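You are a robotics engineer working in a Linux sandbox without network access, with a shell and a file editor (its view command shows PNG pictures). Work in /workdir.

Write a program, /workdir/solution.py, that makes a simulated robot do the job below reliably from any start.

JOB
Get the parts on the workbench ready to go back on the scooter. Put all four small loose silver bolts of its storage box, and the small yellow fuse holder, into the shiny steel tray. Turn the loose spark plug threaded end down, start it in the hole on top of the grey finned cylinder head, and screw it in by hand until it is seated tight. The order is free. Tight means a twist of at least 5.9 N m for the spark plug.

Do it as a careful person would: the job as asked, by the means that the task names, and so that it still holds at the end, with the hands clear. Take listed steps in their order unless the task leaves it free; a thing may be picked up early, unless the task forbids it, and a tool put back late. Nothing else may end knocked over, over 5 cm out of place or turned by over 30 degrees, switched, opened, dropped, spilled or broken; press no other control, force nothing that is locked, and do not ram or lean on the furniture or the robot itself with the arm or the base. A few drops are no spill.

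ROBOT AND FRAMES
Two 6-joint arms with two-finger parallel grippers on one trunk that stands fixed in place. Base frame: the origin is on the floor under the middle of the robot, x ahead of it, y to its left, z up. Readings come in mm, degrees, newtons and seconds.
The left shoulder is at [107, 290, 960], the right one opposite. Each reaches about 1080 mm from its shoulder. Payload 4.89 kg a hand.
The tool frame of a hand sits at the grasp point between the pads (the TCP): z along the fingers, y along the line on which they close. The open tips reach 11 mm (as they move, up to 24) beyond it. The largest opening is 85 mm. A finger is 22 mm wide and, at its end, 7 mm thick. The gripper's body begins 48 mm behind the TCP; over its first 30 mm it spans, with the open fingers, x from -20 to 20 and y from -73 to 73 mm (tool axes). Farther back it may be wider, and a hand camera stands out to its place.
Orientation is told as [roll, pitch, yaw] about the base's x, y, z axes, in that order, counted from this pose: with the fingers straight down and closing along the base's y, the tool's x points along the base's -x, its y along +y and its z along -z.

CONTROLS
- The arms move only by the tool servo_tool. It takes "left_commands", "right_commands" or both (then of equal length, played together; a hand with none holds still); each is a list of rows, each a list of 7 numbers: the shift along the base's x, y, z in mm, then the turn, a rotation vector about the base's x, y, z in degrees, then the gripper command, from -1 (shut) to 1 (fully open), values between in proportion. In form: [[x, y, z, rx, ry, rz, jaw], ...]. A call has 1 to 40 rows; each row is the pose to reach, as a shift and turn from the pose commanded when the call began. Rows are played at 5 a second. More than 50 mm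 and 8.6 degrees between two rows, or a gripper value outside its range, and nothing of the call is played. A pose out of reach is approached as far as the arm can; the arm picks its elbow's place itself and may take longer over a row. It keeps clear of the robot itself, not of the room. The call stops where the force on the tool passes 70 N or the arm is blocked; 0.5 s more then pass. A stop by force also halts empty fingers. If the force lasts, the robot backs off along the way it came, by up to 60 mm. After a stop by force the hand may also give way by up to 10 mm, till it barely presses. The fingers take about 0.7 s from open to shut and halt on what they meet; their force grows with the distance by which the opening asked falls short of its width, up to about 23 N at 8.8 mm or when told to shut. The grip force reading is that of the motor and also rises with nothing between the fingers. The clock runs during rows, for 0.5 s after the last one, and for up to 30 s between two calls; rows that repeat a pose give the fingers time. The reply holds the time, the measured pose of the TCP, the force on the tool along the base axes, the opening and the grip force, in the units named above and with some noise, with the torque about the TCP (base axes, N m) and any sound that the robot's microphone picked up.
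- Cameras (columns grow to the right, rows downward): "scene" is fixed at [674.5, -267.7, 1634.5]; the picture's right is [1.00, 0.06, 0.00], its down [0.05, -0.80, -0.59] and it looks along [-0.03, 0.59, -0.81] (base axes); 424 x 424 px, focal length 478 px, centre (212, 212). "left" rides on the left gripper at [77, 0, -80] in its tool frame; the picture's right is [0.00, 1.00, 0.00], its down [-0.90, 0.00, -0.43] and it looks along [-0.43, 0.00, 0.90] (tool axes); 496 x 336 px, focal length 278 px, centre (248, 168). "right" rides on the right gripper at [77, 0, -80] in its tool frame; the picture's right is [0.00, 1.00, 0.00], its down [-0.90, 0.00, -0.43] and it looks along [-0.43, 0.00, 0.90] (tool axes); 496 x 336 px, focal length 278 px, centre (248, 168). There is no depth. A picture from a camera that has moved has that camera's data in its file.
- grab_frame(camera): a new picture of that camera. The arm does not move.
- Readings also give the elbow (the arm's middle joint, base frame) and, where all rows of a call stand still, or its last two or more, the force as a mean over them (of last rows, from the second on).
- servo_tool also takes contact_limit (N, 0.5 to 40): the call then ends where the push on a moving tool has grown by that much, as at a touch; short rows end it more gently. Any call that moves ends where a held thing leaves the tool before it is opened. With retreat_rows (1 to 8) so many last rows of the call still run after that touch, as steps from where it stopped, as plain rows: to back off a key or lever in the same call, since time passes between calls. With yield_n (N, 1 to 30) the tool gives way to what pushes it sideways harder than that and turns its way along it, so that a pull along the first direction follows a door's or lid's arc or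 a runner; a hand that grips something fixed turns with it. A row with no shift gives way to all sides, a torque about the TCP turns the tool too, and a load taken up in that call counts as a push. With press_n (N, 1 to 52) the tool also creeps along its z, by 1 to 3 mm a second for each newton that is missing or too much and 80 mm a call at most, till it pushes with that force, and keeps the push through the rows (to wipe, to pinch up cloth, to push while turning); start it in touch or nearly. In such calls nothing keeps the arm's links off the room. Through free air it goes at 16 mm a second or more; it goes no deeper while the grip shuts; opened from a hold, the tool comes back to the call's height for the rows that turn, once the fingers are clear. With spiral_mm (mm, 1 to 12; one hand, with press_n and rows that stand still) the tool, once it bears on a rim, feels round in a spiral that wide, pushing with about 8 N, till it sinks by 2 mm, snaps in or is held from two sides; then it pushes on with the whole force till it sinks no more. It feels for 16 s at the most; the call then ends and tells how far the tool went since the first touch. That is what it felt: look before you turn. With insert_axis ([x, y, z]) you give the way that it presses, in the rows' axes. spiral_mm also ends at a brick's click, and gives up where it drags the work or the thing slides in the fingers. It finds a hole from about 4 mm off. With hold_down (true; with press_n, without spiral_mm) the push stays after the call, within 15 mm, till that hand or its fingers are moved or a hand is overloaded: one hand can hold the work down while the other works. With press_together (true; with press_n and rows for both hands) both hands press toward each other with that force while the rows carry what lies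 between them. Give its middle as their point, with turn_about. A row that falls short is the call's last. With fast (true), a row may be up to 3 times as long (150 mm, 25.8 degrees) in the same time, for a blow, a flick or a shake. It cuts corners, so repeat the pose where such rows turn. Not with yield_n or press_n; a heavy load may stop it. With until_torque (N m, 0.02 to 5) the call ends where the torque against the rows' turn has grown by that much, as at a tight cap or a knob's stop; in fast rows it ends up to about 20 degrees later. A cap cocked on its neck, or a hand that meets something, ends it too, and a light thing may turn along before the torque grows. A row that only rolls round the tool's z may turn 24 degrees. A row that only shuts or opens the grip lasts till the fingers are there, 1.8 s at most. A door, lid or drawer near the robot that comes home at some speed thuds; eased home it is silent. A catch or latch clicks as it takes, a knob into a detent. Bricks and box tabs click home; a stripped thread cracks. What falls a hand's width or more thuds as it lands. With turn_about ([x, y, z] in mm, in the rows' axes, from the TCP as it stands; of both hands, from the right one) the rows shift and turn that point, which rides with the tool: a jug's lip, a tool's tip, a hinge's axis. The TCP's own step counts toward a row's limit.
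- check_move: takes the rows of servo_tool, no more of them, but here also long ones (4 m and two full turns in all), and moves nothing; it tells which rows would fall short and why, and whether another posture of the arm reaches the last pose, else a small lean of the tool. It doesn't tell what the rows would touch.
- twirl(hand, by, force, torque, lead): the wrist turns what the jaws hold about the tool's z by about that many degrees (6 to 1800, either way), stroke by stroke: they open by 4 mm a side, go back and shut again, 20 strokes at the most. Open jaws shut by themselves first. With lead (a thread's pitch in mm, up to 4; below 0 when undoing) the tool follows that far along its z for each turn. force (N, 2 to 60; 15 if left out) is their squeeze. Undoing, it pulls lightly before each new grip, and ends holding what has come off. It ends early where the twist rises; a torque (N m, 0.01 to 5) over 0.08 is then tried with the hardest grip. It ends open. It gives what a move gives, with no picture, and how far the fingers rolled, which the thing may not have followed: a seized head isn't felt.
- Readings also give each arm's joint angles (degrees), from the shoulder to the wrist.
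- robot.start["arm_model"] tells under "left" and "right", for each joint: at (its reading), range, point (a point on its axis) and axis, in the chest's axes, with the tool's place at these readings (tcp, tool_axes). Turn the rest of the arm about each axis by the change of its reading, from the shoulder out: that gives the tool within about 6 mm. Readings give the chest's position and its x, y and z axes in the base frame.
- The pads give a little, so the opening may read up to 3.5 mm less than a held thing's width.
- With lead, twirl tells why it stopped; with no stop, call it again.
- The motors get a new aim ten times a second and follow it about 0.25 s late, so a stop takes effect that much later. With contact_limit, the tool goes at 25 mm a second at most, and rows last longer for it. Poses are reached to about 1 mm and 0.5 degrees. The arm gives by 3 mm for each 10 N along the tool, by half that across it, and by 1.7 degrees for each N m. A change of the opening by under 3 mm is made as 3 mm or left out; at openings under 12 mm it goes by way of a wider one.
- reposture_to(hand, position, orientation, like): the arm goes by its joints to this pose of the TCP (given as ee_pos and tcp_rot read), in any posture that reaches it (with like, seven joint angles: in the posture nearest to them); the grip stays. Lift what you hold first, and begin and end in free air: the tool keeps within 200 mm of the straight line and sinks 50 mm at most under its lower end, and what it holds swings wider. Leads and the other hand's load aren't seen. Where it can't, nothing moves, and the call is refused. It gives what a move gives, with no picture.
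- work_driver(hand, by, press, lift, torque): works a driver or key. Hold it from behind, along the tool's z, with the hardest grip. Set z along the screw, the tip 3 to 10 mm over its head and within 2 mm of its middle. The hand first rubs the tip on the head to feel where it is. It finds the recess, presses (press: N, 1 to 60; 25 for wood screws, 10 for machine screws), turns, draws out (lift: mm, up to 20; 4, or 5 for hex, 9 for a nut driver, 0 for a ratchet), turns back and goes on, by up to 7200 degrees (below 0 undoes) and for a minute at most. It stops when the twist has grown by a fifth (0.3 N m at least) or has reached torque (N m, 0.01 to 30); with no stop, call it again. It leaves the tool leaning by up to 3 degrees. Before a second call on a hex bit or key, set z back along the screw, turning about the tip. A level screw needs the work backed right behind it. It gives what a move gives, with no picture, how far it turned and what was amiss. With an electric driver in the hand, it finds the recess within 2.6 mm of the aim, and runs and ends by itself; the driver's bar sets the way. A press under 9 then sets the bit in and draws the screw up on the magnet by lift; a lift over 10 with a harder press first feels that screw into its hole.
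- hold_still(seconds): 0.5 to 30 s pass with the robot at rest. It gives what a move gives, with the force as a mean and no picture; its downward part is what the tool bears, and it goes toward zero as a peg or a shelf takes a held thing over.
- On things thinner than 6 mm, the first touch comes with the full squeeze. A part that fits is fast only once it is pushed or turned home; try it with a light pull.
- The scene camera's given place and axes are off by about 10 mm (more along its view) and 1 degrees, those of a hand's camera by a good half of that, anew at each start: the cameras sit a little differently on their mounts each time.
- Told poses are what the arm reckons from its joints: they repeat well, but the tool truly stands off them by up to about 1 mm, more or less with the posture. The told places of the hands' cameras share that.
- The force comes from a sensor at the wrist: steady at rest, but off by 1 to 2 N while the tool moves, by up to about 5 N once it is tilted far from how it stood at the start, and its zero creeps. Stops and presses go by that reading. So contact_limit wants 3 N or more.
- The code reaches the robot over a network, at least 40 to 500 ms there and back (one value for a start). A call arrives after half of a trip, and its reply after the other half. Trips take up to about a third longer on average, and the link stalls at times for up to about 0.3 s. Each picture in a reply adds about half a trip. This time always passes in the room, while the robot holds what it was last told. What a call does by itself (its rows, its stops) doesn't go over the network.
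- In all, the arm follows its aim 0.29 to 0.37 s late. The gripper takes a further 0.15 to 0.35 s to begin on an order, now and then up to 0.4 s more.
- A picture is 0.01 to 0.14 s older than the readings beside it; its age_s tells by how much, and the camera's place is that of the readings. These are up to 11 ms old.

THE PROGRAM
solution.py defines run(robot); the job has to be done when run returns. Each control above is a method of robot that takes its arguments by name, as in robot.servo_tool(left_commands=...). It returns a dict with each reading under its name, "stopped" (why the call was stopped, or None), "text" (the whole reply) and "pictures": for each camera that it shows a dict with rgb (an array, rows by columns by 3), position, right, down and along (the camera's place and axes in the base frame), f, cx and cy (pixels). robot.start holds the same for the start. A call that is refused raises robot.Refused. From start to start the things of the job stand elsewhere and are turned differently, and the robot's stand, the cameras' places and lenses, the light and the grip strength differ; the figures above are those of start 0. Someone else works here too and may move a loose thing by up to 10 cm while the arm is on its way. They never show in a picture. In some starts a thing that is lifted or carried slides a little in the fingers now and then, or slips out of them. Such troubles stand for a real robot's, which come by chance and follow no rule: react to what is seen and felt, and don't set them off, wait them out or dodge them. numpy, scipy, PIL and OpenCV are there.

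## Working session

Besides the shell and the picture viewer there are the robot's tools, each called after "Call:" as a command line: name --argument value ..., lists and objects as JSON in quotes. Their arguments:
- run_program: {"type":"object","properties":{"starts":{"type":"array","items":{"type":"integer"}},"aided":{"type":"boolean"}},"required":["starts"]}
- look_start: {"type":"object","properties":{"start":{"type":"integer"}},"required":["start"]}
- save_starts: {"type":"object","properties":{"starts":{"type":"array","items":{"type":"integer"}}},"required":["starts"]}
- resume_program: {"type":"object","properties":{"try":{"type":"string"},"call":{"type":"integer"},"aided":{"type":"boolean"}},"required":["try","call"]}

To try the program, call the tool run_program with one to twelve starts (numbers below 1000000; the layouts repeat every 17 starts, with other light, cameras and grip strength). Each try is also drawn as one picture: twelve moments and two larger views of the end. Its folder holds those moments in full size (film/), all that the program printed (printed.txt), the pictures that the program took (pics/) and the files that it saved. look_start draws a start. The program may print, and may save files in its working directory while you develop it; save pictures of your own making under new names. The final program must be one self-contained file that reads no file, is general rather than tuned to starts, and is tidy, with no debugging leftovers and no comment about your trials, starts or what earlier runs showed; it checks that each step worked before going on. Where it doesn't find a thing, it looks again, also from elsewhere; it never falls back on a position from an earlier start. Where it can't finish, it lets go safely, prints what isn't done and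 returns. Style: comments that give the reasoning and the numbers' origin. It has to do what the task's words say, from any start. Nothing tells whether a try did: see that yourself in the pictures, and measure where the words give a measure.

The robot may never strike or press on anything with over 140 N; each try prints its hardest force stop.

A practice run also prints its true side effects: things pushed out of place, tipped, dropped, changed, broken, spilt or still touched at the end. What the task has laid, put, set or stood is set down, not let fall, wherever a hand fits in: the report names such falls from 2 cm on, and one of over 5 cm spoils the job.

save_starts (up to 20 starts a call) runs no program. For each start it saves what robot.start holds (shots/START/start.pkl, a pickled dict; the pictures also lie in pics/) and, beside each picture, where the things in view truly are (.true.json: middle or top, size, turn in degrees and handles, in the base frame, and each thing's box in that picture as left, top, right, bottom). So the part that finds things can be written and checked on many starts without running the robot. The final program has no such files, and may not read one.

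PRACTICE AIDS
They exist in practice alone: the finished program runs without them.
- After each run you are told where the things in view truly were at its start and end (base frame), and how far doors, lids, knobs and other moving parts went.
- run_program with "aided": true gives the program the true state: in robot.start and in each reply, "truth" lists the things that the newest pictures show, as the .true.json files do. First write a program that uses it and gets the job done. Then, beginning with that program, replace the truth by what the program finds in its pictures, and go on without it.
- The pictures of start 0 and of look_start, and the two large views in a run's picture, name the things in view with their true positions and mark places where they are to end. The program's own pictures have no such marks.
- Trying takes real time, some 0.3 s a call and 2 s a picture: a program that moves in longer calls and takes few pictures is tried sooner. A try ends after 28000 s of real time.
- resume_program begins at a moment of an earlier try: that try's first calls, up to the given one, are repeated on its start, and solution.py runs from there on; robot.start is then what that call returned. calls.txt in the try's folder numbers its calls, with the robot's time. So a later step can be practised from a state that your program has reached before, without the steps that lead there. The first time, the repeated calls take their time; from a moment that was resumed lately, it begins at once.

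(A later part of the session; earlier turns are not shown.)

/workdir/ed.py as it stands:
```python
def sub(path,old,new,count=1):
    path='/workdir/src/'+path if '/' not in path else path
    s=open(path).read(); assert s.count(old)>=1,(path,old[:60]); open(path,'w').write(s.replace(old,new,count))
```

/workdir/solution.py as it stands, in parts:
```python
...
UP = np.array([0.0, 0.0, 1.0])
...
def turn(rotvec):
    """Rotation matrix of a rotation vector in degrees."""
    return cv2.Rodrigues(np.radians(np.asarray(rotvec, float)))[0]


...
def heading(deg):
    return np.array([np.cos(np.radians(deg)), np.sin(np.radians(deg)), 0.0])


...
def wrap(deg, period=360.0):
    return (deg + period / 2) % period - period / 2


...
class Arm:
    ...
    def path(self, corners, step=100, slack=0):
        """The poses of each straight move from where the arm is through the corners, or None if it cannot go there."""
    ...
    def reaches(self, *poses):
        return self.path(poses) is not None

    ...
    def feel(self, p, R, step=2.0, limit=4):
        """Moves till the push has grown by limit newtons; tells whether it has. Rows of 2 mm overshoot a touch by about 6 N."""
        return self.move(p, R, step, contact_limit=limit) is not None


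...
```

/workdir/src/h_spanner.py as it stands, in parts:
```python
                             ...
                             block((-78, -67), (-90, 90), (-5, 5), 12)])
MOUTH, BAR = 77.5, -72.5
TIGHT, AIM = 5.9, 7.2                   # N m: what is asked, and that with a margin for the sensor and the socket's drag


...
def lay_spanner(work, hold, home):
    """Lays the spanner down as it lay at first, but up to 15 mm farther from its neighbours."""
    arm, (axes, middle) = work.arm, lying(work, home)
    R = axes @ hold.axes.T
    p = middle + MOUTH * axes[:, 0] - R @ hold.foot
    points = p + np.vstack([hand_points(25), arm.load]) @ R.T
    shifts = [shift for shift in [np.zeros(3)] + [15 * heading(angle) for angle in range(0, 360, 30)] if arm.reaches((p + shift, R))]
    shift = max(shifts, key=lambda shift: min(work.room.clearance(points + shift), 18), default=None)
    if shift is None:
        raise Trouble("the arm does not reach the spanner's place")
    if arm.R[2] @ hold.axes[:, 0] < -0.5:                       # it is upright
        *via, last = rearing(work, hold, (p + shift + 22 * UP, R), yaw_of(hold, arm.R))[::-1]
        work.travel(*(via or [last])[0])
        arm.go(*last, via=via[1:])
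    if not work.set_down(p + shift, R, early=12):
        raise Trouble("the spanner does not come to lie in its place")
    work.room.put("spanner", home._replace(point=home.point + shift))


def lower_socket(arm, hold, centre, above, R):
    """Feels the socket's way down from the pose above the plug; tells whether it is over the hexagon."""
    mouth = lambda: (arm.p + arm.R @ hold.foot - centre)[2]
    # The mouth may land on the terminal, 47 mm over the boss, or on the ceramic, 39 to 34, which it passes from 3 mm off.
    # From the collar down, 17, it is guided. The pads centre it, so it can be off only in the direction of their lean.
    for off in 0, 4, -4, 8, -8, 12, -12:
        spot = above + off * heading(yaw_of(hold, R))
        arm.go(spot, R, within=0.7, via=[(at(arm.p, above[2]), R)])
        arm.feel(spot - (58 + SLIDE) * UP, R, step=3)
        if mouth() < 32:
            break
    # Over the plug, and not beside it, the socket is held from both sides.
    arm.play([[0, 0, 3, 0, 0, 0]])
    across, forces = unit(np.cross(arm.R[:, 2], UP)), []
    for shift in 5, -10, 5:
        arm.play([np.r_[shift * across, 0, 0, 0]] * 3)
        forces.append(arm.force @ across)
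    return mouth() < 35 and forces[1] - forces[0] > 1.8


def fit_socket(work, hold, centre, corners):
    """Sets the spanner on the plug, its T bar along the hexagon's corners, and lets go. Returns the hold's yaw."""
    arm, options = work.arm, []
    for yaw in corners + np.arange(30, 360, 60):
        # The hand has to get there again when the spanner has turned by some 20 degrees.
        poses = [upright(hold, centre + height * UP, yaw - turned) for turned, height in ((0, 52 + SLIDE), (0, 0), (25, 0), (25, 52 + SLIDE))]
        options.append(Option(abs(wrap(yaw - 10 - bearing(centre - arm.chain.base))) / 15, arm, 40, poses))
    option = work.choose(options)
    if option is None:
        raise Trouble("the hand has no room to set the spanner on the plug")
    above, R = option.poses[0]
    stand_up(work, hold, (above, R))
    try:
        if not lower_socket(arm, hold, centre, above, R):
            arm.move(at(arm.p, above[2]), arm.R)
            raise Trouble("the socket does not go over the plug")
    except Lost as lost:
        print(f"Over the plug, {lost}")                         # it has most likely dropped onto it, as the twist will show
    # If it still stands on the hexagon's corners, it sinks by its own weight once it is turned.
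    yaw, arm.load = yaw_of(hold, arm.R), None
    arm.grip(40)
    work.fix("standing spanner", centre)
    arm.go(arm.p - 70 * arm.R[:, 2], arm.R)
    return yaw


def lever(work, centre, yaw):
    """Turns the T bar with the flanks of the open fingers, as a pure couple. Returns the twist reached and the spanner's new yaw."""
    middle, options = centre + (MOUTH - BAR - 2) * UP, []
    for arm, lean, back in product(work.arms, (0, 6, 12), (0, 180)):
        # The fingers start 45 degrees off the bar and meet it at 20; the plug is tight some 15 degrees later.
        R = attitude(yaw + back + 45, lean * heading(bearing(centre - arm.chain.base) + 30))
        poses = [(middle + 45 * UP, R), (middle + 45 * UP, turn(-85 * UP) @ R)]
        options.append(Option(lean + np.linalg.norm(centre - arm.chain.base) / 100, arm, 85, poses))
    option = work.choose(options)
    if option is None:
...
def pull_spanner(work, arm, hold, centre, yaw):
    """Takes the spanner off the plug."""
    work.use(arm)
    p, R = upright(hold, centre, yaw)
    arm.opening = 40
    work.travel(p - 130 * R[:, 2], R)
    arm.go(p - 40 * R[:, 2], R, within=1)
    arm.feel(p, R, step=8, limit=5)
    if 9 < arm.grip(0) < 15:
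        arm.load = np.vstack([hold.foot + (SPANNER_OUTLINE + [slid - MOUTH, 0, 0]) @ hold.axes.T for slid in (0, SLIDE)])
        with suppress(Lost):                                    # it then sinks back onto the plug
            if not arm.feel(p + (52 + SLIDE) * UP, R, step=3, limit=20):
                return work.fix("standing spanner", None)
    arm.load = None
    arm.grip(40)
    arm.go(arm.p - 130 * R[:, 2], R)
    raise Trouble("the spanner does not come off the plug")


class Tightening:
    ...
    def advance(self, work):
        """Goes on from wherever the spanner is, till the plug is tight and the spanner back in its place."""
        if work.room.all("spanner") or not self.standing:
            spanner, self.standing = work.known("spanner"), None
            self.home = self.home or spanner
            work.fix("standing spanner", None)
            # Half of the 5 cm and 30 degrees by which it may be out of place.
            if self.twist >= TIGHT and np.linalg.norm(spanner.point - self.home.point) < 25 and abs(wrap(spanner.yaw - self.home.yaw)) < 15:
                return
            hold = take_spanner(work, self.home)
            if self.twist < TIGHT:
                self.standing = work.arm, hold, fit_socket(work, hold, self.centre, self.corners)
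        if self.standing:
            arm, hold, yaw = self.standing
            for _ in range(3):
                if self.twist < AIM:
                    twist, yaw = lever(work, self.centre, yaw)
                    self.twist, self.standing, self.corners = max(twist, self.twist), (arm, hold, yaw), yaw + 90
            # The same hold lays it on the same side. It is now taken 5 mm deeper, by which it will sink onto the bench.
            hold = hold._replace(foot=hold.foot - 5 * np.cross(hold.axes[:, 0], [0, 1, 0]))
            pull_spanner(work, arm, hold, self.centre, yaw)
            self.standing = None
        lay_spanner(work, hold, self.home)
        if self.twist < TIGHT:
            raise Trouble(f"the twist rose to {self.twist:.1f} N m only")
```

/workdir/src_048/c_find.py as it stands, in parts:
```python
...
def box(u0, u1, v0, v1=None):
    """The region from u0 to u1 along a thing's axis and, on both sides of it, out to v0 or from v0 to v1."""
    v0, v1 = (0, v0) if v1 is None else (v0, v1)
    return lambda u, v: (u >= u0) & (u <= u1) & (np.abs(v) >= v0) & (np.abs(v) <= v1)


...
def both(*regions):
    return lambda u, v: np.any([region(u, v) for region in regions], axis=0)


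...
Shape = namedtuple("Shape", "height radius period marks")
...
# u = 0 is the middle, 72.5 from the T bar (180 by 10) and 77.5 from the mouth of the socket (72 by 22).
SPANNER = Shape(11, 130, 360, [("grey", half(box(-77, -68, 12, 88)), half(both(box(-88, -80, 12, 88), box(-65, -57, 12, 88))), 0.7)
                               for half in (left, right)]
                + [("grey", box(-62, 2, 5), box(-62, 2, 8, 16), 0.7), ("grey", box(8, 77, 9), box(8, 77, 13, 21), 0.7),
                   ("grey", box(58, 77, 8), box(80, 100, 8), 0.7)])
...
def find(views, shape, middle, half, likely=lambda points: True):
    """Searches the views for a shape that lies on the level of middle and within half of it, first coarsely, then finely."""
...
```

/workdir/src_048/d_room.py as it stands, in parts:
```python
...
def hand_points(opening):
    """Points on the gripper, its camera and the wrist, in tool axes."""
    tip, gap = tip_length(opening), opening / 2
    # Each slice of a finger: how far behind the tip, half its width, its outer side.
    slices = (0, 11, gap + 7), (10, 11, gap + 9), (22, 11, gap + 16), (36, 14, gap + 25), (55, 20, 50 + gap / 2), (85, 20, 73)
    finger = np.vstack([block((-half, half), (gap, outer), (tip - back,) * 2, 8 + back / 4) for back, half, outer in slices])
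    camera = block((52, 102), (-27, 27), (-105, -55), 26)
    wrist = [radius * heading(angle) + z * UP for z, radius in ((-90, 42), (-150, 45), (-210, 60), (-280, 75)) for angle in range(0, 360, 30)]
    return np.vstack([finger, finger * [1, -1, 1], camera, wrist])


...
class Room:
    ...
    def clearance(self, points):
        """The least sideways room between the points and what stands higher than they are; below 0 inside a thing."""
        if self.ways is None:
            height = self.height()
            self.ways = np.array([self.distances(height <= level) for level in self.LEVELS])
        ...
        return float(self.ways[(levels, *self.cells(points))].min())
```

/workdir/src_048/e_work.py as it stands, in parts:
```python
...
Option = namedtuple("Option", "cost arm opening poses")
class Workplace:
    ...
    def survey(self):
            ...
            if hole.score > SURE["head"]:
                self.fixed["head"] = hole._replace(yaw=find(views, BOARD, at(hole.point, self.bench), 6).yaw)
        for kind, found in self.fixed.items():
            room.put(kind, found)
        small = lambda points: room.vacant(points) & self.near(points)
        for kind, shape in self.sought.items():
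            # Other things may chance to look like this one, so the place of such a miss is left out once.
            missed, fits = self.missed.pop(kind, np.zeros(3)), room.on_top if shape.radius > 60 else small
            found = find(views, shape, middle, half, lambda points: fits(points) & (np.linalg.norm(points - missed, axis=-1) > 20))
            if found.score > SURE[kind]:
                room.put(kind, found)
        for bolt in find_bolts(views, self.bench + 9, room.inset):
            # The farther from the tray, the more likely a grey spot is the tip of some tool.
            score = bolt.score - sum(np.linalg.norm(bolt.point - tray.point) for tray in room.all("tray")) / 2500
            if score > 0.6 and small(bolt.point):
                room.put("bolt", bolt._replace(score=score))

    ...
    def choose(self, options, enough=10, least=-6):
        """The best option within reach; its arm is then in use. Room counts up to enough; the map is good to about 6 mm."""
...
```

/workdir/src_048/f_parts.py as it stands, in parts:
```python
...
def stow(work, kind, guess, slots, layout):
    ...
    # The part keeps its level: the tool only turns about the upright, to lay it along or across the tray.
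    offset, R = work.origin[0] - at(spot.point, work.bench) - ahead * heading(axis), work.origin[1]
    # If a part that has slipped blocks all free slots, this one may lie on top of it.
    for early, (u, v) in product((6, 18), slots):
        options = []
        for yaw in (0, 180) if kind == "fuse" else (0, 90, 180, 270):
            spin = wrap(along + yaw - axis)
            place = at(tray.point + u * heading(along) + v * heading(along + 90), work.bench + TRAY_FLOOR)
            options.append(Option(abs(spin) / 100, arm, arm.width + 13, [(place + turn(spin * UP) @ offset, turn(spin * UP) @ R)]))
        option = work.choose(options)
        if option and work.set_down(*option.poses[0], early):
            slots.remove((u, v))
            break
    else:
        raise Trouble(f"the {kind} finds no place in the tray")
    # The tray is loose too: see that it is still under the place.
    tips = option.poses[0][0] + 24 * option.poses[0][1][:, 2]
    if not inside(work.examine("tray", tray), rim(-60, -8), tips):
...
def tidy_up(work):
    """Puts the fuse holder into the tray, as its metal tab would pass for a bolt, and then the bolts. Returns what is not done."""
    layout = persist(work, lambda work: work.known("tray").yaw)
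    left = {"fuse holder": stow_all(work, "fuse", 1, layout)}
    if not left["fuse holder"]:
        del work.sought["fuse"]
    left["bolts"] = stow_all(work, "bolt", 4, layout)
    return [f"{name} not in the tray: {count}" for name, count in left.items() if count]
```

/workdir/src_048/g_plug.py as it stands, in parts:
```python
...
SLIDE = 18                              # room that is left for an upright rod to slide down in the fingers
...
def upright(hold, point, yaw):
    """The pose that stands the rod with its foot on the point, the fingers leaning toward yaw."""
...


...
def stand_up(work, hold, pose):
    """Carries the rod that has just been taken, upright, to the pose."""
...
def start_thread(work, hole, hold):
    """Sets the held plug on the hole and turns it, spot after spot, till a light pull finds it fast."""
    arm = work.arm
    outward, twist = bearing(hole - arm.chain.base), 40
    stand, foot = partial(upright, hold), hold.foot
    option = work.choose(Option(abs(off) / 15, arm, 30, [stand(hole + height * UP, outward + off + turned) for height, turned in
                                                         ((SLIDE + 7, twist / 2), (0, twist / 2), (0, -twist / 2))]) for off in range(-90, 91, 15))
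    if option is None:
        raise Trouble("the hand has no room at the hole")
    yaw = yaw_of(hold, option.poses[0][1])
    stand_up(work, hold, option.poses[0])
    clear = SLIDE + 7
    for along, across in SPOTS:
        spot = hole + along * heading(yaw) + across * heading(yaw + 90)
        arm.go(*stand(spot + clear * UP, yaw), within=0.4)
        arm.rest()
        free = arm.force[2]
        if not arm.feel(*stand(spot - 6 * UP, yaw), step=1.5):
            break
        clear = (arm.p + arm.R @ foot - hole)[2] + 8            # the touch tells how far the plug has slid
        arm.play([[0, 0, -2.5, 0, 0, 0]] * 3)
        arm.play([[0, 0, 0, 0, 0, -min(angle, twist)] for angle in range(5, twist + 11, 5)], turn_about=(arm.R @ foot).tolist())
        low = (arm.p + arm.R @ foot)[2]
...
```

```bash
cd /workdir && cat > /tmp/ed1.py <<'E'
import sys; sys.path.insert(0,'/workdir')
from ed import sub
sub('c_find.py','''SPANNER = Shape(11, 130, 360, [("grey", half(box(-77, -68, 12, 88)), half(both(box(-88, -80, 12, 88), box(-65, -57, 12, 88))), 0.7)
                               for half in (left, right)]
''','''T_BAR, BESIDE_BAR = box(-77, -68, 12, 88), both(box(-88, -80, 12, 88), box(-65, -57, 12, 88))
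SPANNER = Shape(11, 130, 360, [("grey", half(T_BAR), half(BESIDE_BAR), 0.7) for half in (left, right)]
''')
sub('d_room.py','''    wrist = [radius * heading(angle) + z * UP for z, radius in ((-90, 42), (-150, 45), (-210, 60), (-280, 75)) for angle in range(0, 360, 30)]
''','''    wrist = [radius * heading(angle) + z * UP
             for z, radius in ((-90, 42), (-150, 45), (-210, 60), (-280, 75)) for angle in range(0, 360, 30)]
''')
sub('e_work.py','''            found = find(views, shape, middle, half, lambda points: fits(points) & (np.linalg.norm(points - missed, axis=-1) > 20))
''','''            found = find(views, shape, middle, half,
                         lambda points: fits(points) & (np.linalg.norm(points - missed, axis=-1) > 20))
''')
sub('f_parts.py','''            options.append(Option(abs(spin) / 100, arm, arm.width + 13, [(place + turn(spin * UP) @ offset, turn(spin * UP) @ R)]))
''','''            pose = place + turn(spin * UP) @ offset, turn(spin * UP) @ R
            options.append(Option(abs(spin) / 100, arm, arm.width + 13, [pose]))
''')
sub('f_parts.py','''"""Puts the fuse holder into the tray, as its metal tab would pass for a bolt, and then the bolts. Returns what is not done."""''',
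 '''"""Fills the tray, the fuse holder first, as its metal tab would pass for a bolt. Returns what is not done."""''')
sub('g_plug.py','''    option = work.choose(Option(abs(off) / 15, arm, 30, [stand(hole + height * UP, outward + off + turned) for height, turned in
                                                         ((SLIDE + 7, twist / 2), (0, twist / 2), (0, -twist / 2))]) for off in range(-90, 91, 15))
''','''    clear = SLIDE + 7
    poses = lambda yaw: [stand(hole + clear * UP, yaw + twist / 2), stand(hole, yaw + twist / 2), stand(hole, yaw - twist / 2)]
    option = work.choose(Option(abs(off) / 15, arm, 30, poses(outward + off)) for off in range(-90, 91, 15))
''')
sub('g_plug.py','''    stand_up(work, hold, option.poses[0])
    clear = SLIDE + 7
''','''    stand_up(work, hold, option.poses[0])
''')
sub('h_spanner.py','''    shifts = [shift for shift in [np.zeros(3)] + [15 * heading(angle) for angle in range(0, 360, 30)] if arm.reaches((p + shift, R))]
    shift = max(shifts, key=lambda shift: min(work.room.clearance(points + shift), 18), default=None)
''','''    shifts = [np.zeros(3)] + [15 * heading(angle) for angle in range(0, 360, 30)]
    shift = max((shift for shift in shifts if arm.reaches((p + shift, R))),
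                key=lambda shift: min(work.room.clearance(points + shift), 18), default=None)
''')
sub('h_spanner.py','''        poses = [upright(hold, centre + height * UP, yaw - turned) for turned, height in ((0, 52 + SLIDE), (0, 0), (25, 0), (25, 52 + SLIDE))]
''','''        poses = [upright(hold, centre + height * UP, yaw - turned) for turned, height in ((0, OVER), (0, 0), (25, 0), (25, OVER))]
''')
sub('h_spanner.py','''MOUTH, BAR = 77.5, -72.5
''','''MOUTH, BAR = 77.5, -72.5
OVER = 52 + SLIDE                       # so high over the boss, the mouth clears the seated plug by 5 mm
''')
sub('h_spanner.py','''arm.feel(p + (52 + SLIDE) * UP, R''','''arm.feel(p + OVER * UP, R''')
sub('h_spanner.py','''arm.feel(spot - (58 + SLIDE) * UP, R, step=3)''','''arm.feel(spot - (OVER + 6) * UP, R, step=3)''')
sub('h_spanner.py','''"""Turns the T bar with the flanks of the open fingers, as a pure couple. Returns the twist reached and the spanner's new yaw."""''',
 '''"""Turns the T bar with the flanks of the open fingers, as a pure couple. Returns the twist and the spanner's new yaw."""''')
sub('h_spanner.py','''            # Half of the 5 cm and 30 degrees by which it may be out of place.
            if self.twist >= TIGHT and np.linalg.norm(spanner.point - self.home.point) < 25 and abs(wrap(spanner.yaw - self.home.yaw)) < 15:
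''','''            # Half of the 5 cm and 30 degrees by which it may be out of place.
            in_place = np.linalg.norm(spanner.point - self.home.point) < 25 and abs(wrap(spanner.yaw - self.home.yaw)) < 15
            if self.twist >= TIGHT and in_place:
''')
E
python /tmp/ed1.py; python build.py; awk 'length>130{print FILENAME": "FNR": "length}' solution.py; grep -n "def start_thread" -A34 solution.py; python -c "
import importlib.util as u
s=u.spec_from_file_location('s','solution.py'); m=u.module_from_spec(s); s.loader.exec_module(m); print('ok')"
```

```text
1292:def start_thread(work, hole, hold):
1293-    """Sets the held plug on the hole and turns it, spot after spot, till a light pull finds it fast."""
1294-    arm = work.arm
1295-    outward, twist = bearing(hole - arm.chain.base), 40
1296-    stand, foot = partial(upright, hold), hold.foot
1297-    clear = SLIDE + 7
1298-    poses = lambda yaw: [stand(hole + clear * UP, yaw + twist / 2), stand(hole, yaw + twist / 2), stand(hole, yaw - twist / 2)]
1299-    option = work.choose(Option(abs(off) / 15, arm, 30, poses(outward + off)) for off in range(-90, 91, 15))
1300-    if option is None:
1301-        raise Trouble("the hand has no room at the hole")
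1302-    yaw = yaw_of(hold, option.poses[0][1])
1303-    stand_up(work, hold, option.poses[0])
1304-    for along, across in SPOTS:
1305-        spot = hole + along * heading(yaw) + across * heading(yaw + 90)
1306-        arm.go(*stand(spot + clear * UP, yaw), within=0.4)
1307-        arm.rest()
1308-        free = arm.force[2]
1309-        if not arm.feel(*stand(spot - 6 * UP, yaw), step=1.5):
1310-            break
1311-        clear = (arm.p + arm.R @ foot - hole)[2] + 8            # the touch tells how far the plug has slid
1312-        arm.play([[0, 0, -2.5, 0, 0, 0]] * 3)
1313-        arm.play([[0, 0, 0, 0, 0, -min(angle, twist)] for angle in range(5, twist + 11, 5)], turn_about=(arm.R @ foot).tolist())
1314-        low = (arm.p + arm.R @ foot)[2]
1315-        # The arm gives way, so it is raised bit by bit, till either the plug comes up or it pulls back.
1316-        for _ in range(6):
1317-            arm.play([[0, 0, 3, 0, 0, 0]] * 3)
1318-            if arm.force[2] < free - 4.5:
1319-                return True
1320-            if (arm.p + arm.R @ foot)[2] > low + 3:
1321-                break
1322-    arm.go(*option.poses[0])
1323-    return False
1324-
1325-
1326-def start_plug(work):
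ok
```

```bash
cd /workdir; ls; wc -l solution.py; sed -n 1,140p solution.py
```

```text
__pycache__
build.py
cal.pkl
cal0.pkl
cal1.pkl
dev.py
devlog.py
devtail.txt
dm.py
ed.py
exp1.py
exp2.py
final.py
lg.sh
log.txt
mkrooms.py
mksight.py
mont.py
p0.txt
p1.txt
pics
rec.pkl
rooms
rp.py
runs
s0.out
s1.out
selfc.pkl
shots
show.py
sight0.pkl
sight1.pkl
sm.sh
solution.py
src
src_036
src_043
src_046
src_048
start0
t_b.py
t_bolt.py
t_c.py
t_cal.py
t_e.py
t_f.py
t_h.py
t_m.py
t_mos.py
t_p.py
t_q.py
t_r.py
t_s.py
t_t.py
t_u.py
t_v.py
t_w.py
t_x.py
t_y.py
v
1656 solution.py
"""Puts four bolts and a fuse holder into the steel tray, and screws the spark plug into the cylinder head.

The hand cameras look over the bench, which gives their own errors, a height map and the things' places. Each thing is
then found again from close by, taken, and put where it belongs; the fingers' width and the wrist's force check each step.
The fingers start the plug and run it down to its seat. They cannot give the twist that is asked for, so the last few
degrees are turned with the hand plug spanner from the bench, which is then laid back.
Lengths are in mm, angles in degrees, and places in the base frame unless a comment says otherwise.
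"""
from collections import namedtuple
from contextlib import suppress
from functools import cached_property, partial
from itertools import islice, product

import cv2
import numpy as np
from scipy import ndimage, optimize
from scipy.spatial.transform import Rotation

UP = np.array([0.0, 0.0, 1.0])
TOOL_DOWN = np.diag([-1.0, 1.0, -1.0])      # the tool's axes at roll, pitch, yaw = 0


class Trouble(Exception):
    """A step did not work; the message says what was seen or felt."""


class Lost(Trouble):
    """What the fingers carried has slipped out."""


def unit(v):
    return np.asarray(v, float) / np.linalg.norm(v)


def turn(rotvec):
    """Rotation matrix of a rotation vector in degrees."""
    return cv2.Rodrigues(np.radians(np.asarray(rotvec, float)))[0]


def rotvec(R):
    return Rotation.from_matrix(R).as_rotvec(degrees=True)


def heading(deg):
    return np.array([np.cos(np.radians(deg)), np.sin(np.radians(deg)), 0.0])


def bearing(v):
    return float(np.degrees(np.arctan2(v[1], v[0])))


def wrap(deg, period=360.0):
    return (deg + period / 2) % period - period / 2


def at(xy, z):
    return np.array([xy[0], xy[1], z], float)


def attitude(yaw, lean=(0.0, 0.0, 0.0)):
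    """Tool axes: fingers down and turned by yaw, then swung toward the level vector lean by its length in degrees."""
    return turn(np.cross(lean, UP)) @ turn(yaw * UP) @ TOOL_DOWN


def yaw_and_lean(R):
    """The inverse of attitude."""
    level = at(R[:, 2], 0)
    lean = level / max(np.linalg.norm(level), 1e-9) * np.degrees(np.arccos(np.clip(-R[2, 2], -1, 1)))
    return bearing(-(turn(np.cross(lean, UP)).T @ R)[:, 0]), lean


class Chain:
    """An arm's kinematics from robot.start["arm_model"], to plan within reach and joint limits."""

    def __init__(self, start, side):
        model = start["arm_model"][side]
        chest, axes = np.array(start["chest position"]), np.array(start["chest axes"]).T
        self.used = [i for i, (low, high) in enumerate(model["range"]) if high > low]
        self.q0 = np.array(model["at"])[self.used]
        self.points = np.array(model["point"])[self.used] @ axes.T + chest
        self.axes = np.array([unit(a) for a in np.array(model["axis"])[self.used] @ axes.T])
        self.tcp, self.tool = axes @ model["tcp"] + chest, axes @ np.array(model["tool_axes"]).T
        self.base = self.points[0]
        # Stay 4 degrees off all stops, and well off the stretched elbow and the flat wrist, where the arm loses a direction.
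        self.low, self.high = (np.array(model["range"])[self.used] + [4, -4]).T
        self.low[2], self.low[4], self.high[4] = 14, 20, 160
        self.high[2], self.low[3] = 158, 70                     # past these, the wrist and the hand meet the shoulder

    def forward(self, q):
        R, t, points, axes = np.eye(3), np.zeros(3), [], []
        for point, axis, change in zip(self.points, self.axes, q - self.q0):
            points.append(R @ point + t)
            axes.append(R @ axis)
            R = R @ turn(axis * change)
            t = points[-1] - R @ point
        return R @ self.tcp + t, R @ self.tool, np.array(points), np.array(axes)

    def follow(self, q, poses, slack=0):
        """Joint angles at the end of a row of near poses, or None if it leaves the arm's range by more than slack degrees."""
        # The wrist has to stay in front of the trunk. An arm that stands at a limit may leave it.
        low, high = np.minimum(self.low, q - 1) - slack, np.maximum(self.high, q + 1) + slack
        trunk = min(self.base[0] + 80, self.forward(q)[2][4, 0] - 2) - 5 * slack
        for p, R in poses:
            for _ in range(12):
                tcp, tool, points, axes = self.forward(q)
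                miss = np.r_[p - tcp, 200 * cv2.Rodrigues(R @ tool.T)[0].ravel()]    # 200 mm weighs a radian
                if np.abs(miss).max() < 0.5:
                    break
                J = np.vstack([np.cross(axes, tcp - points).T, 200 * axes.T])
                q = q + np.clip(np.degrees(np.linalg.solve(J.T @ J + 25 * np.eye(6), J.T @ miss)), -20, 20)
            else:
                return None
            if (q < low).any() or (q > high).any() or points[4, 0] < trunk:
                return None
        return q

    def route(self, q, start, goal, step=45.0, slack=0):
        """Poses of a straight move, with the wrist going round the way its stops allow; and the last joint angles."""
        (p0, R0), (p1, R1) = start, goal
        (yaw0, lean0), (yaw1, lean1) = yaw_and_lean(R0), yaw_and_lean(R1)
        short = wrap(yaw1 - yaw0)
        for spin in (short, short - np.copysign(360, short)):
            swing = np.linalg.norm(lean1 - lean0)
            # Rows may be 50 mm and 8.6 degrees apart.
            n = int(np.ceil(max(np.linalg.norm(p1 - p0) / step, (abs(spin) + swing) / 8, 1)))
            poses = [(p0 + (p1 - p0) * s, attitude(yaw0 + spin * s, lean0 + (lean1 - lean0) * s))
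                     for s in np.arange(1, n + 1) / n]
            end = self.follow(q, poses, slack)
            if end is not None:
                return poses, end
        return None, None

    def ceiling(self, q, p, R):
        """How high the tool can rise straight up from a pose that it has at the joint angles q."""
        for rise in range(20, 440, 20):
            q = self.follow(q, [(p + rise * UP, R)])
            if q is None:
                break
        return p[2] + max(rise - 30, 0)
```

```bash
cd /workdir; grep -n "truth\|open(\|pickle\|np.load" solution.py
```

```text
(no output)
```

Call:
run_program --starts '[204,205,206,207,208,209,210,211,212,213,214,215]'

```text
start 204: the program ran to its end; ended at 1029 s after 490 calls; force stops 0; side effects: none; picture: runs/051_start204/film.png
truly, at the start (base frame, mm): box bolt middle [818.0, 31.0, 807.0], turned -48.0 degrees; parts tray middle [827.0, 163.0, 812.0], turned -45.0 degrees; box bolt middle [740.0, 66.0, 807.0], turned -51.0 degrees; box bolt middle [650.0, 39.0, 811.0], turned 18.0 degrees; box bolt middle [598.0, 143.0, 811.0], turned 109.0 degrees; fuse holder middle [812.0, 321.0, 806.0], turned -2.0 degrees; cylinder head middle [905.0, 368.0, 849.0], turned -45.0 degrees; drive case cover middle [658.0, 473.0, 813.0], turned -45.0 degrees; spark plug middle [697.0, 245.0, 808.0], turned -45.0 degrees; plug spanner middle [766.0, 635.0, 811.0], turned 45.0 degrees
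truly, at the end (base frame, mm): box bolt middle [869.0, 148.0, 811.0], turned -135.0 degrees; parts tray middle [827.0, 163.0, 812.0], turned -45.0 degrees; box bolt middle [843.0, 119.0, 811.0], turned 134.0 degrees; box bolt middle [836.0, 172.0, 815.0], turned 96.0 degrees; box bolt middle [807.0, 208.0, 815.0], turned 88.0 degrees; fuse holder middle [800.0, 164.0, 810.0], turned -46.0 degrees; cylinder head middle [905.0, 368.0, 849.0], turned -45.0 degrees
truly, parts that move: left bench drawer slides from 0 (shut) to 340 (open) mm: 0 at the start, 0 to 0 on the way, 0 at the end; right bench drawer slides from 0 (shut) to 340 (open) mm: 0 at the start, 0 to 0 on the way, 0 at the end
The plug is tight with 7.6 N m; the last degrees were turned with the plug spanner.
The job is done.

start 205: the program ran to its end; ended at 1411 s after 729 calls; force stops 0; side effects: none; picture: runs/051_start205/film.png
truly, at the start (base frame, mm): box bolt middle [450.0, -107.0, 807.0], turned -93.0 degrees; parts tray middle [550.0, -20.0, 812.0], turned -90.0 degrees; box bolt middle [420.0, -27.0, 807.0], turned -96.0 degrees; box bolt middle [331.0, 251.0, 811.0], turned 37.0 degrees; box bolt middle [356.0, 1.0, 811.0], turned -106.0 degrees; fuse holder middle [517.0, 269.0, 806.0], turned 89.0 degrees; cylinder head middle [750.0, 70.0, 849.0], turned -90.0 degrees; drive case cover middle [650.0, 319.0, 813.0], turned -90.0 degrees; scooter battery middle [770.0, -150.0, 850.0], turned -15.0 degrees; 8 mm T-wrench middle [665.0, -202.0, 806.0], turned 0.0 degrees; spark plug middle [516.0, 130.0, 808.0], turned -90.0 degrees; plug spanner middle [840.0, 357.0, 811.0], turned 0.0 degrees; motor oil bottle middle [1010.0, 410.0, 911.0],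 turned -80.0 degrees
truly, at the end (base frame, mm): box bolt middle [568.0, -61.0, 811.0], turned -179.0 degrees; parts tray middle [550.0, -20.0, 812.0], turned -90.0 degrees; box bolt middle [531.0, -61.0, 811.0], turned -91.0 degrees; box bolt middle [563.0, -19.0, 815.0], turned 72.0 degrees; box bolt middle [566.0, 21.0, 815.0], turned -158.0 degrees; fuse holder middle [532.0, 1.0, 810.0], turned 90.0 degrees; cylinder head middle [750.0, 70.0, 849.0], turned -90.0 degrees
truly, parts that move: left bench drawer slides from 0 (shut) to 340 (open) mm: 0 at the start, 0 to 0 on the way, 0 at the end
Trouble: it slipped out of the left hand at [823. 340. 898.]
Trouble: it slipped out of the left hand at [ 870.  334. 1022.]
Trouble: the spanner lies where it cannot be taken
The plug is tight with 7.4 N m; the last degrees were turned with the plug spanner.
The job is done.

start 206: the program ran to its end; ended at 916 s after 518 calls; force stops 0; side effects: none; picture: runs/051_start206/film.png
truly, at the start (base frame, mm): box bolt middle [450.0, -207.0, 807.0], turned -93.0 degrees; parts tray middle [550.0, -120.0, 812.0], turned -90.0 degrees; box bolt middle [420.0, -127.0, 807.0], turned -96.0 degrees; box bolt middle [532.0, 63.0, 811.0], turned -63.0 degrees; box bolt middle [523.0, 240.0, 811.0], turned -27.0 degrees; fuse holder middle [362.0, 91.0, 806.0], turned -15.0 degrees; cylinder head middle [750.0, -30.0, 849.0], turned -90.0 degrees; drive case cover middle [650.0, 219.0, 813.0], turned -90.0 degrees; 8 mm T-wrench middle [665.0, -302.0, 806.0], turned 0.0 degrees; spark plug middle [516.0, 30.0, 808.0], turned -90.0 degrees; scooter battery middle [770.0, -250.0, 850.0], turned -15.0 degrees
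truly, at the end (base frame, mm): box bolt middle [567.0, -77.0, 810.0], turned 174.0 degrees; parts tray middle [550.0, -120.0, 812.0], turned -90.0 degrees; box bolt middle [531.0, -162.0, 811.0], turned -89.0 degrees; box bolt middle [567.0, -166.0, 815.0], turned -18.0 degrees; box bolt middle [566.0, -122.0, 815.0], turned -3.0 degrees; fuse holder middle [532.0, -101.0, 810.0], turned -89.0 degrees; cylinder head middle [750.0, -30.0, 849.0], turned -90.0 degrees
truly, parts that move: left bench drawer slides from 0 (shut) to 340 (open) mm: 0 at the start, 0 to 0 on the way, 0 at the end
The plug is tight with 7.3 N m; the last degrees were turned with the plug spanner.
With the bolt: the fingers closed to 0 mm at [ 450. -208.  826.]
The job is done.

start 207: the program ran to its end; ended at 952 s after 476 calls; force stops 0; side effects: none; picture: runs/051_start207/film.png
truly, at the start (base frame, mm): box bolt middle [500.0, -257.0, 807.0], turned -93.0 degrees; parts tray middle [600.0, -170.0, 812.0], turned -90.0 degrees; box bolt middle [470.0, -177.0, 807.0], turned -96.0 degrees; box bolt middle [702.0, -153.0, 811.0], turned -160.0 degrees; box bolt middle [532.0, 227.0, 811.0], turned -22.0 degrees; fuse holder middle [454.0, -57.0, 806.0], turned -23.0 degrees; cylinder head middle [800.0, -80.0, 849.0], turned -90.0 degrees; 8 mm T-wrench middle [715.0, -352.0, 806.0], turned 0.0 degrees; spark plug middle [566.0, -20.0, 808.0], turned -90.0 degrees; drive case cover middle [700.0, 169.0, 813.0], turned -90.0 degrees; scooter battery middle [820.0, -300.0, 850.0], turned -15.0 degrees
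truly, at the end (base frame, mm): box bolt middle [619.0, -129.0, 811.0], turned 90.0 degrees; parts tray middle [600.0, -170.0, 812.0], turned -90.0 degrees; box bolt middle [618.0, -212.0, 811.0], turned 180.0 degrees; box bolt middle [579.0, -213.0, 815.0], turned -169.0 degrees; box bolt middle [614.0, -172.0, 815.0], turned -77.0 degrees; fuse holder middle [582.0, -151.0, 810.0], turned -91.0 degrees; cylinder head middle [800.0, -80.0, 849.0], turned -90.0 degrees
truly, parts that move: left bench drawer slides from 0 (shut) to 340 (open) mm: 0 at the start, 0 to 0 on the way, 0 at the end
The plug is tight with 7.5 N m; the last degrees were turned with the plug spanner.
The job is done.

start 208: the program ran to its end; ended at 930 s after 484 calls; force stops 0; side effects: none; picture: runs/051_start208/film.png
truly, at the start (base frame, mm): box bolt middle [450.0, -207.0, 807.0], turned -93.0 degrees; parts tray middle [577.0, -92.0, 812.0], turned -177.0 degrees; box bolt middle [420.0, -127.0, 807.0], turned -96.0 degrees; box bolt middle [512.0, 128.0, 811.0], turned 52.0 degrees; box bolt middle [555.0, 221.0, 811.0], turned 156.0 degrees; fuse holder middle [365.0, -166.0, 806.0], turned -82.0 degrees; cylinder head middle [750.0, -30.0, 849.0], turned -90.0 degrees; drive case cover middle [650.0, 219.0, 813.0], turned -90.0 degrees; scooter battery middle [770.0, -250.0, 850.0], turned -15.0 degrees; 8 mm T-wrench middle [665.0, -302.0, 806.0], turned 0.0 degrees; spark plug middle [516.0, 30.0, 808.0], turned -90.0 degrees; air box lid middle [980.0, -320.0, 871.0], turned -90.0 degrees; plug spanner middle [840.0, 257.0, 811.0], turned 0.0 degrees; air filter box middle [980.0, -300.0, 825.0], turned -90.0 degrees; new air filter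 middle [960.0, -550.0, 810.0], turned -82.0 degrees
truly, at the end (base frame, mm): box bolt middle [537.0, -111.0, 811.0], turned -84.0 degrees; parts tray middle [577.0, -92.0, 812.0], turned -177.0 degrees; box bolt middle [531.0, -75.0, 811.0], turned 3.0 degrees; box bolt middle [619.0, -109.0, 815.0], turned 95.0 degrees; box bolt middle [575.0, -114.0, 815.0], turned -115.0 degrees; fuse holder middle [595.0, -73.0, 810.0], turned -176.0 degrees; cylinder head middle [750.0, -30.0, 849.0], turned -90.0 degrees
truly, parts that move: left bench drawer slides from 0 (shut) to 340 (open) mm: 0 at the start, 0 to 0 on the way, 0 at the end
The plug is tight with 7.7 N m; the last degrees were turned with the plug spanner.
The job is done.

start 209: the program ran to its end; ended at 943 s after 511 calls; force stops 0; side effects: none; picture: runs/051_start209/film.png
truly, at the start (base frame, mm): box bolt middle [400.0, -57.0, 807.0], turned -93.0 degrees; parts tray middle [411.0, -168.0, 812.0], turned 25.0 degrees; box bolt middle [370.0, 23.0, 807.0], turned -96.0 degrees; box bolt middle [308.0, 92.0, 811.0], turned 159.0 degrees; box bolt middle [409.0, 20.0, 811.0], turned -148.0 degrees; fuse holder middle [370.0, 161.0, 806.0], turned -171.0 degrees; cylinder head middle [700.0, 120.0, 849.0], turned -90.0 degrees; drive case cover middle [600.0, 369.0, 813.0], turned -90.0 degrees; spark plug middle [466.0, 180.0, 808.0], turned -90.0 degrees; 8 mm T-wrench middle [615.0, -152.0, 806.0], turned 0.0 degrees; scooter battery middle [720.0, -100.0, 850.0], turned -15.0 degrees; plug spanner middle [790.0, 407.0, 811.0], turned 0.0 degrees
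truly, at the end (base frame, mm): box bolt middle [363.0, -171.0, 811.0], turned 25.0 degrees; parts tray middle [411.0, -168.0, 812.0], turned 25.0 degrees; box bolt middle [456.0, -166.0, 811.0], turned -154.0 degrees; box bolt middle [417.0, -188.0, 815.0], turned -148.0 degrees; box bolt middle [379.0, -200.0, 815.0], turned 104.0 degrees; fuse holder middle [419.0, -145.0, 810.0], turned -156.0 degrees; cylinder head middle [700.0, 120.0, 849.0], turned -90.0 degrees; drive case cover middle [600.0, 369.0, 813.0], turned -90.0 degrees
truly, parts that move: left bench drawer slides from 0 (shut) to 340 (open) mm: 0 at the start, 0 to 0 on the way, 0 at the end
The plug is tight with 7.3 N m; the last degrees were turned with the plug spanner.
With the fuse: the fingers closed to 0 mm at [390. 163. 826.]
The job is done.

start 210: the program ran to its end; ended at 940 s after 537 calls; force stops 0; side effects: none; picture: runs/051_start210/film.png
truly, at the start (base frame, mm): box bolt middle [350.0, -7.0, 807.0], turned -93.0 degrees; parts tray middle [472.0, 115.0, 812.0], turned -9.0 degrees; box bolt middle [320.0, 73.0, 807.0], turned -96.0 degrees; box bolt middle [301.0, 116.0, 811.0], turned 21.0 degrees; box bolt middle [230.0, 236.0, 811.0], turned 61.0 degrees; fuse holder middle [254.0, 153.0, 806.0], turned -66.0 degrees; cylinder head middle [650.0, 170.0, 849.0], turned -90.0 degrees; drive case cover middle [550.0, 419.0, 813.0], turned -90.0 degrees; spark plug middle [416.0, 230.0, 808.0], turned -90.0 degrees; scooter battery middle [670.0, -50.0, 850.0], turned -15.0 degrees; 8 mm T-wrench middle [565.0, -102.0, 806.0], turned 0.0 degrees; plug spanner middle [740.0, 457.0, 811.0], turned 0.0 degrees
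truly, at the end (base frame, mm): box bolt middle [512.0, 124.0, 811.0], turned 82.0 degrees; parts tray middle [472.0, 115.0, 812.0], turned -9.0 degrees; box bolt middle [510.0, 90.0, 811.0], turned 172.0 degrees; box bolt middle [432.0, 142.0, 815.0], turned -24.0 degrees; box bolt middle [474.0, 134.0, 810.0], turned 42.0 degrees; fuse holder middle [448.0, 100.0, 810.0], turned -9.0 degrees; cylinder head middle [650.0, 170.0, 849.0], turned -90.0 degrees; drive case cover middle [550.0, 419.0, 813.0], turned -90.0 degrees
truly, parts that move: left bench drawer slides from 0 (shut) to 340 (open) mm: 0 at the start, 0 to 0 on the way, 0 at the end
The plug is tight with 7.2 N m; the last degrees were turned with the plug spanner.
With the bolt: the fingers closed to 0 mm at [234. 230. 828.]
The job is done.

start 211: the program ran to its end; ended at 819 s after 489 calls; force stops 0; side effects: none; picture: runs/051_start211/film.png
truly, at the start (base frame, mm): box bolt middle [400.0, -157.0, 807.0], turned -93.0 degrees; parts tray middle [500.0, -70.0, 812.0], turned -90.0 degrees; box bolt middle [370.0, -77.0, 807.0], turned -96.0 degrees; box bolt middle [454.0, -184.0, 811.0], turned -119.0 degrees; box bolt middle [478.0, 31.0, 811.0], turned 112.0 degrees; fuse holder middle [330.0, 172.0, 806.0], turned 99.0 degrees; cylinder head middle [700.0, 20.0, 849.0], turned -90.0 degrees; drive case cover middle [600.0, 269.0, 813.0], turned -90.0 degrees; spark plug middle [466.0, 80.0, 808.0], turned -90.0 degrees; 8 mm T-wrench middle [615.0, -252.0, 806.0], turned 0.0 degrees; scooter battery middle [720.0, -200.0, 850.0], turned -15.0 degrees; plug spanner middle [790.0, 307.0, 811.0], turned 0.0 degrees; air box lid middle [930.0,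 -270.0, 871.0], turned -90.0 degrees; air filter box middle [930.0, -250.0, 825.0], turned -90.0 degrees
truly, at the end (base frame, mm): box bolt middle [520.0, -70.0, 811.0], turned -91.0 degrees; parts tray middle [500.0, -70.0, 812.0], turned -90.0 degrees; box bolt middle [520.0, -28.0, 811.0], turned -180.0 degrees; box bolt middle [518.0, -116.0, 815.0], turned -74.0 degrees; box bolt middle [481.0, -116.0, 815.0], turned 113.0 degrees; fuse holder middle [482.0, -47.0, 810.0], turned 90.0 degrees; cylinder head middle [700.0, 20.0, 849.0], turned -90.0 degrees
truly, parts that move: left bench drawer slides from 0 (shut) to 340 (open) mm: 0 at the start, 0 to 0 on the way, 0 at the end
The plug is tight with 7.6 N m; the last degrees were turned with the plug spanner.
The job is done.

start 212: the program ran to its end; ended at 970 s after 487 calls; force stops 0; side effects: none; picture: runs/051_start212/film.png
truly, at the start (base frame, mm): box bolt middle [400.0, -257.0, 807.0], turned -93.0 degrees; parts tray middle [500.0, -170.0, 812.0], turned -90.0 degrees; box bolt middle [370.0, -177.0, 807.0], turned -96.0 degrees; box bolt middle [505.0, 53.0, 811.0], turned 142.0 degrees; box bolt middle [318.0, 133.0, 811.0], turned 100.0 degrees; fuse holder middle [286.0, -21.0, 806.0], turned -90.0 degrees; cylinder head middle [700.0, -80.0, 849.0], turned -90.0 degrees; drive case cover middle [600.0, 169.0, 813.0], turned -90.0 degrees; scooter battery middle [720.0, -300.0, 850.0], turned -15.0 degrees; 8 mm T-wrench middle [615.0, -352.0, 806.0], turned 0.0 degrees; spark plug middle [466.0, -20.0, 808.0], turned -90.0 degrees; plug spanner middle [790.0, 207.0, 811.0], turned 0.0 degrees
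truly, at the end (base frame, mm): box bolt middle [516.0, -210.0, 811.0], turned 0.0 degrees; parts tray middle [500.0, -170.0, 812.0], turned -90.0 degrees; box bolt middle [484.0, -212.0, 811.0], turned -90.0 degrees; box bolt middle [518.0, -132.0, 815.0], turned -162.0 degrees; box bolt middle [515.0, -171.0, 815.0], turned 33.0 degrees; fuse holder middle [481.0, -151.0, 810.0], turned -91.0 degrees; cylinder head middle [700.0, -80.0, 849.0], turned -90.0 degrees; 8 mm T-wrench middle [615.0, -352.0, 806.0], turned 0.0 degrees
truly, parts that move: left bench drawer slides from 0 (shut) to 340 (open) mm: 0 at the start, 0 to 0 on the way, 0 at the end
The plug is tight with 7.7 N m; the last degrees were turned with the plug spanner.
The job is done.

start 213: the program ran to its end; ended at 916 s after 505 calls; force stops 0; side effects: none; picture: runs/051_start213/film.png
truly, at the start (base frame, mm): box bolt middle [350.0, -7.0, 807.0], turned -93.0 degrees; parts tray middle [450.0, 80.0, 812.0], turned -90.0 degrees; box bolt middle [320.0, 73.0, 807.0], turned -96.0 degrees; box bolt middle [313.0, 286.0, 811.0], turned -168.0 degrees; box bolt middle [307.0, 248.0, 811.0], turned 31.0 degrees; fuse holder middle [339.0, 390.0, 806.0], turned -80.0 degrees; cylinder head middle [650.0, 170.0, 849.0], turned -90.0 degrees; scooter battery middle [670.0, -50.0, 850.0], turned -15.0 degrees; 8 mm T-wrench middle [565.0, -102.0, 806.0], turned 0.0 degrees; drive case cover middle [550.0, 419.0, 813.0], turned -90.0 degrees; air box lid middle [880.0, -120.0, 871.0], turned -90.0 degrees; spark plug middle [416.0, 230.0, 808.0], turned -90.0 degrees; air filter box middle [880.0, -100.0, 825.0], turned -90.0 degrees; plug spanner middle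 [740.0, 457.0, 811.0], turned 0.0 degrees; measuring jug middle [890.0, 150.0, 872.0], turned -90.0 degrees
truly, at the end (base frame, mm): box bolt middle [469.0, 37.0, 811.0], turned 92.0 degrees; parts tray middle [450.0, 80.0, 812.0], turned -90.0 degrees; box bolt middle [431.0, 39.0, 811.0], turned -90.0 degrees; box bolt middle [465.0, 80.0, 815.0], turned -139.0 degrees; box bolt middle [465.0, 122.0, 815.0], turned 99.0 degrees; fuse holder middle [431.0, 99.0, 810.0], turned -90.0 degrees; cylinder head middle [650.0, 170.0, 849.0], turned -90.0 degrees; drive case cover middle [550.0, 419.0, 813.0], turned -90.0 degrees
truly, parts that move: left bench drawer slides from 0 (shut) to 340 (open) mm: 0 at the start, 0 to 0 on the way, 0 at the end
The plug is tight with 7.5 N m; the last degrees were turned with the plug spanner.
The job is done.

start 214: the program ran to its end; ended at 922 s after 522 calls; force stops 0; side effects: none; picture: runs/051_start214/film.png
truly, at the start (base frame, mm): box bolt middle [500.0, -257.0, 807.0], turned -93.0 degrees; parts tray middle [600.0, -115.0, 812.0], turned 167.0 degrees; box bolt middle [470.0, -177.0, 807.0], turned -96.0 degrees; box bolt middle [486.0, 14.0, 811.0], turned 101.0 degrees; box bolt middle [485.0, 210.0, 811.0], turned 83.0 degrees; fuse holder middle [559.0, 51.0, 806.0], turned -59.0 degrees; cylinder head middle [800.0, -80.0, 849.0], turned -90.0 degrees; drive case cover middle [700.0, 169.0, 813.0], turned -90.0 degrees; spark plug middle [566.0, -20.0, 808.0], turned -90.0 degrees; scooter battery middle [820.0, -300.0, 850.0], turned -15.0 degrees; 8 mm T-wrench middle [715.0, -352.0, 806.0], turned 0.0 degrees; plug spanner middle [890.0, 207.0, 811.0],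 turned 0.0 degrees
truly, at the end (base frame, mm): box bolt middle [561.0, -87.0, 811.0], turned -13.0 degrees; parts tray middle [600.0, -115.0, 812.0], turned 167.0 degrees; box bolt middle [638.0, -142.0, 811.0], turned -103.0 degrees; box bolt middle [644.0, -109.0, 815.0], turned 130.0 degrees; box bolt middle [604.0, -92.0, 815.0], turned 4.0 degrees; fuse holder middle [576.0, -128.0, 810.0], turned -13.0 degrees; cylinder head middle [800.0, -80.0, 849.0], turned -90.0 degrees
truly, parts that move: left bench drawer slides from 0 (shut) to 340 (open) mm: 0 at the start, 0 to 0 on the way, 0 at the end
The plug is tight with 7.5 N m; the last degrees were turned with the plug spanner.
The job is done.

start 215: the program ran to its end; ended at 940 s after 481 calls; force stops 0; side effects: none; picture: runs/051_start215/film.png
truly, at the start (base frame, mm): box bolt middle [350.0, -307.0, 807.0], turned -93.0 degrees; parts tray middle [450.0, -220.0, 812.0], turned -90.0 degrees; box bolt middle [320.0, -227.0, 807.0], turned -96.0 degrees; box bolt middle [303.0, 35.0, 811.0], turned -102.0 degrees; box bolt middle [373.0, -144.0, 811.0], turned -133.0 degrees; fuse holder middle [365.0, 16.0, 806.0], turned -2.0 degrees; cylinder head middle [650.0, -130.0, 849.0], turned -90.0 degrees; 8 mm T-wrench middle [565.0, -402.0, 806.0], turned 0.0 degrees; scooter battery middle [670.0, -350.0, 850.0], turned -15.0 degrees; spark plug middle [416.0, -70.0, 808.0], turned -90.0 degrees; drive case cover middle [550.0, 119.0, 813.0], turned -90.0 degrees
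truly, at the end (base frame, mm): box bolt middle [471.0, -179.0, 811.0], turned -92.0 degrees; parts tray middle [450.0, -220.0, 812.0], turned -90.0 degrees; box bolt middle [470.0, -261.0, 811.0], turned -178.0 degrees; box bolt middle [465.0, -222.0, 815.0], turned -163.0 degrees; box bolt middle [429.0, -263.0, 815.0], turned -128.0 degrees; fuse holder middle [432.0, -202.0, 810.0], turned -90.0 degrees; cylinder head middle [650.0, -130.0, 849.0], turned -90.0 degrees; 8 mm T-wrench middle [565.0, -402.0, 806.0], turned 0.0 degrees
truly, parts that move: left bench drawer slides from 0 (shut) to 340 (open) mm: 0 at the start, 0 to 0 on the way, 0 at the end
The plug is tight with 7.5 N m; the last degrees were turned with the plug spanner.
The job is done.
```

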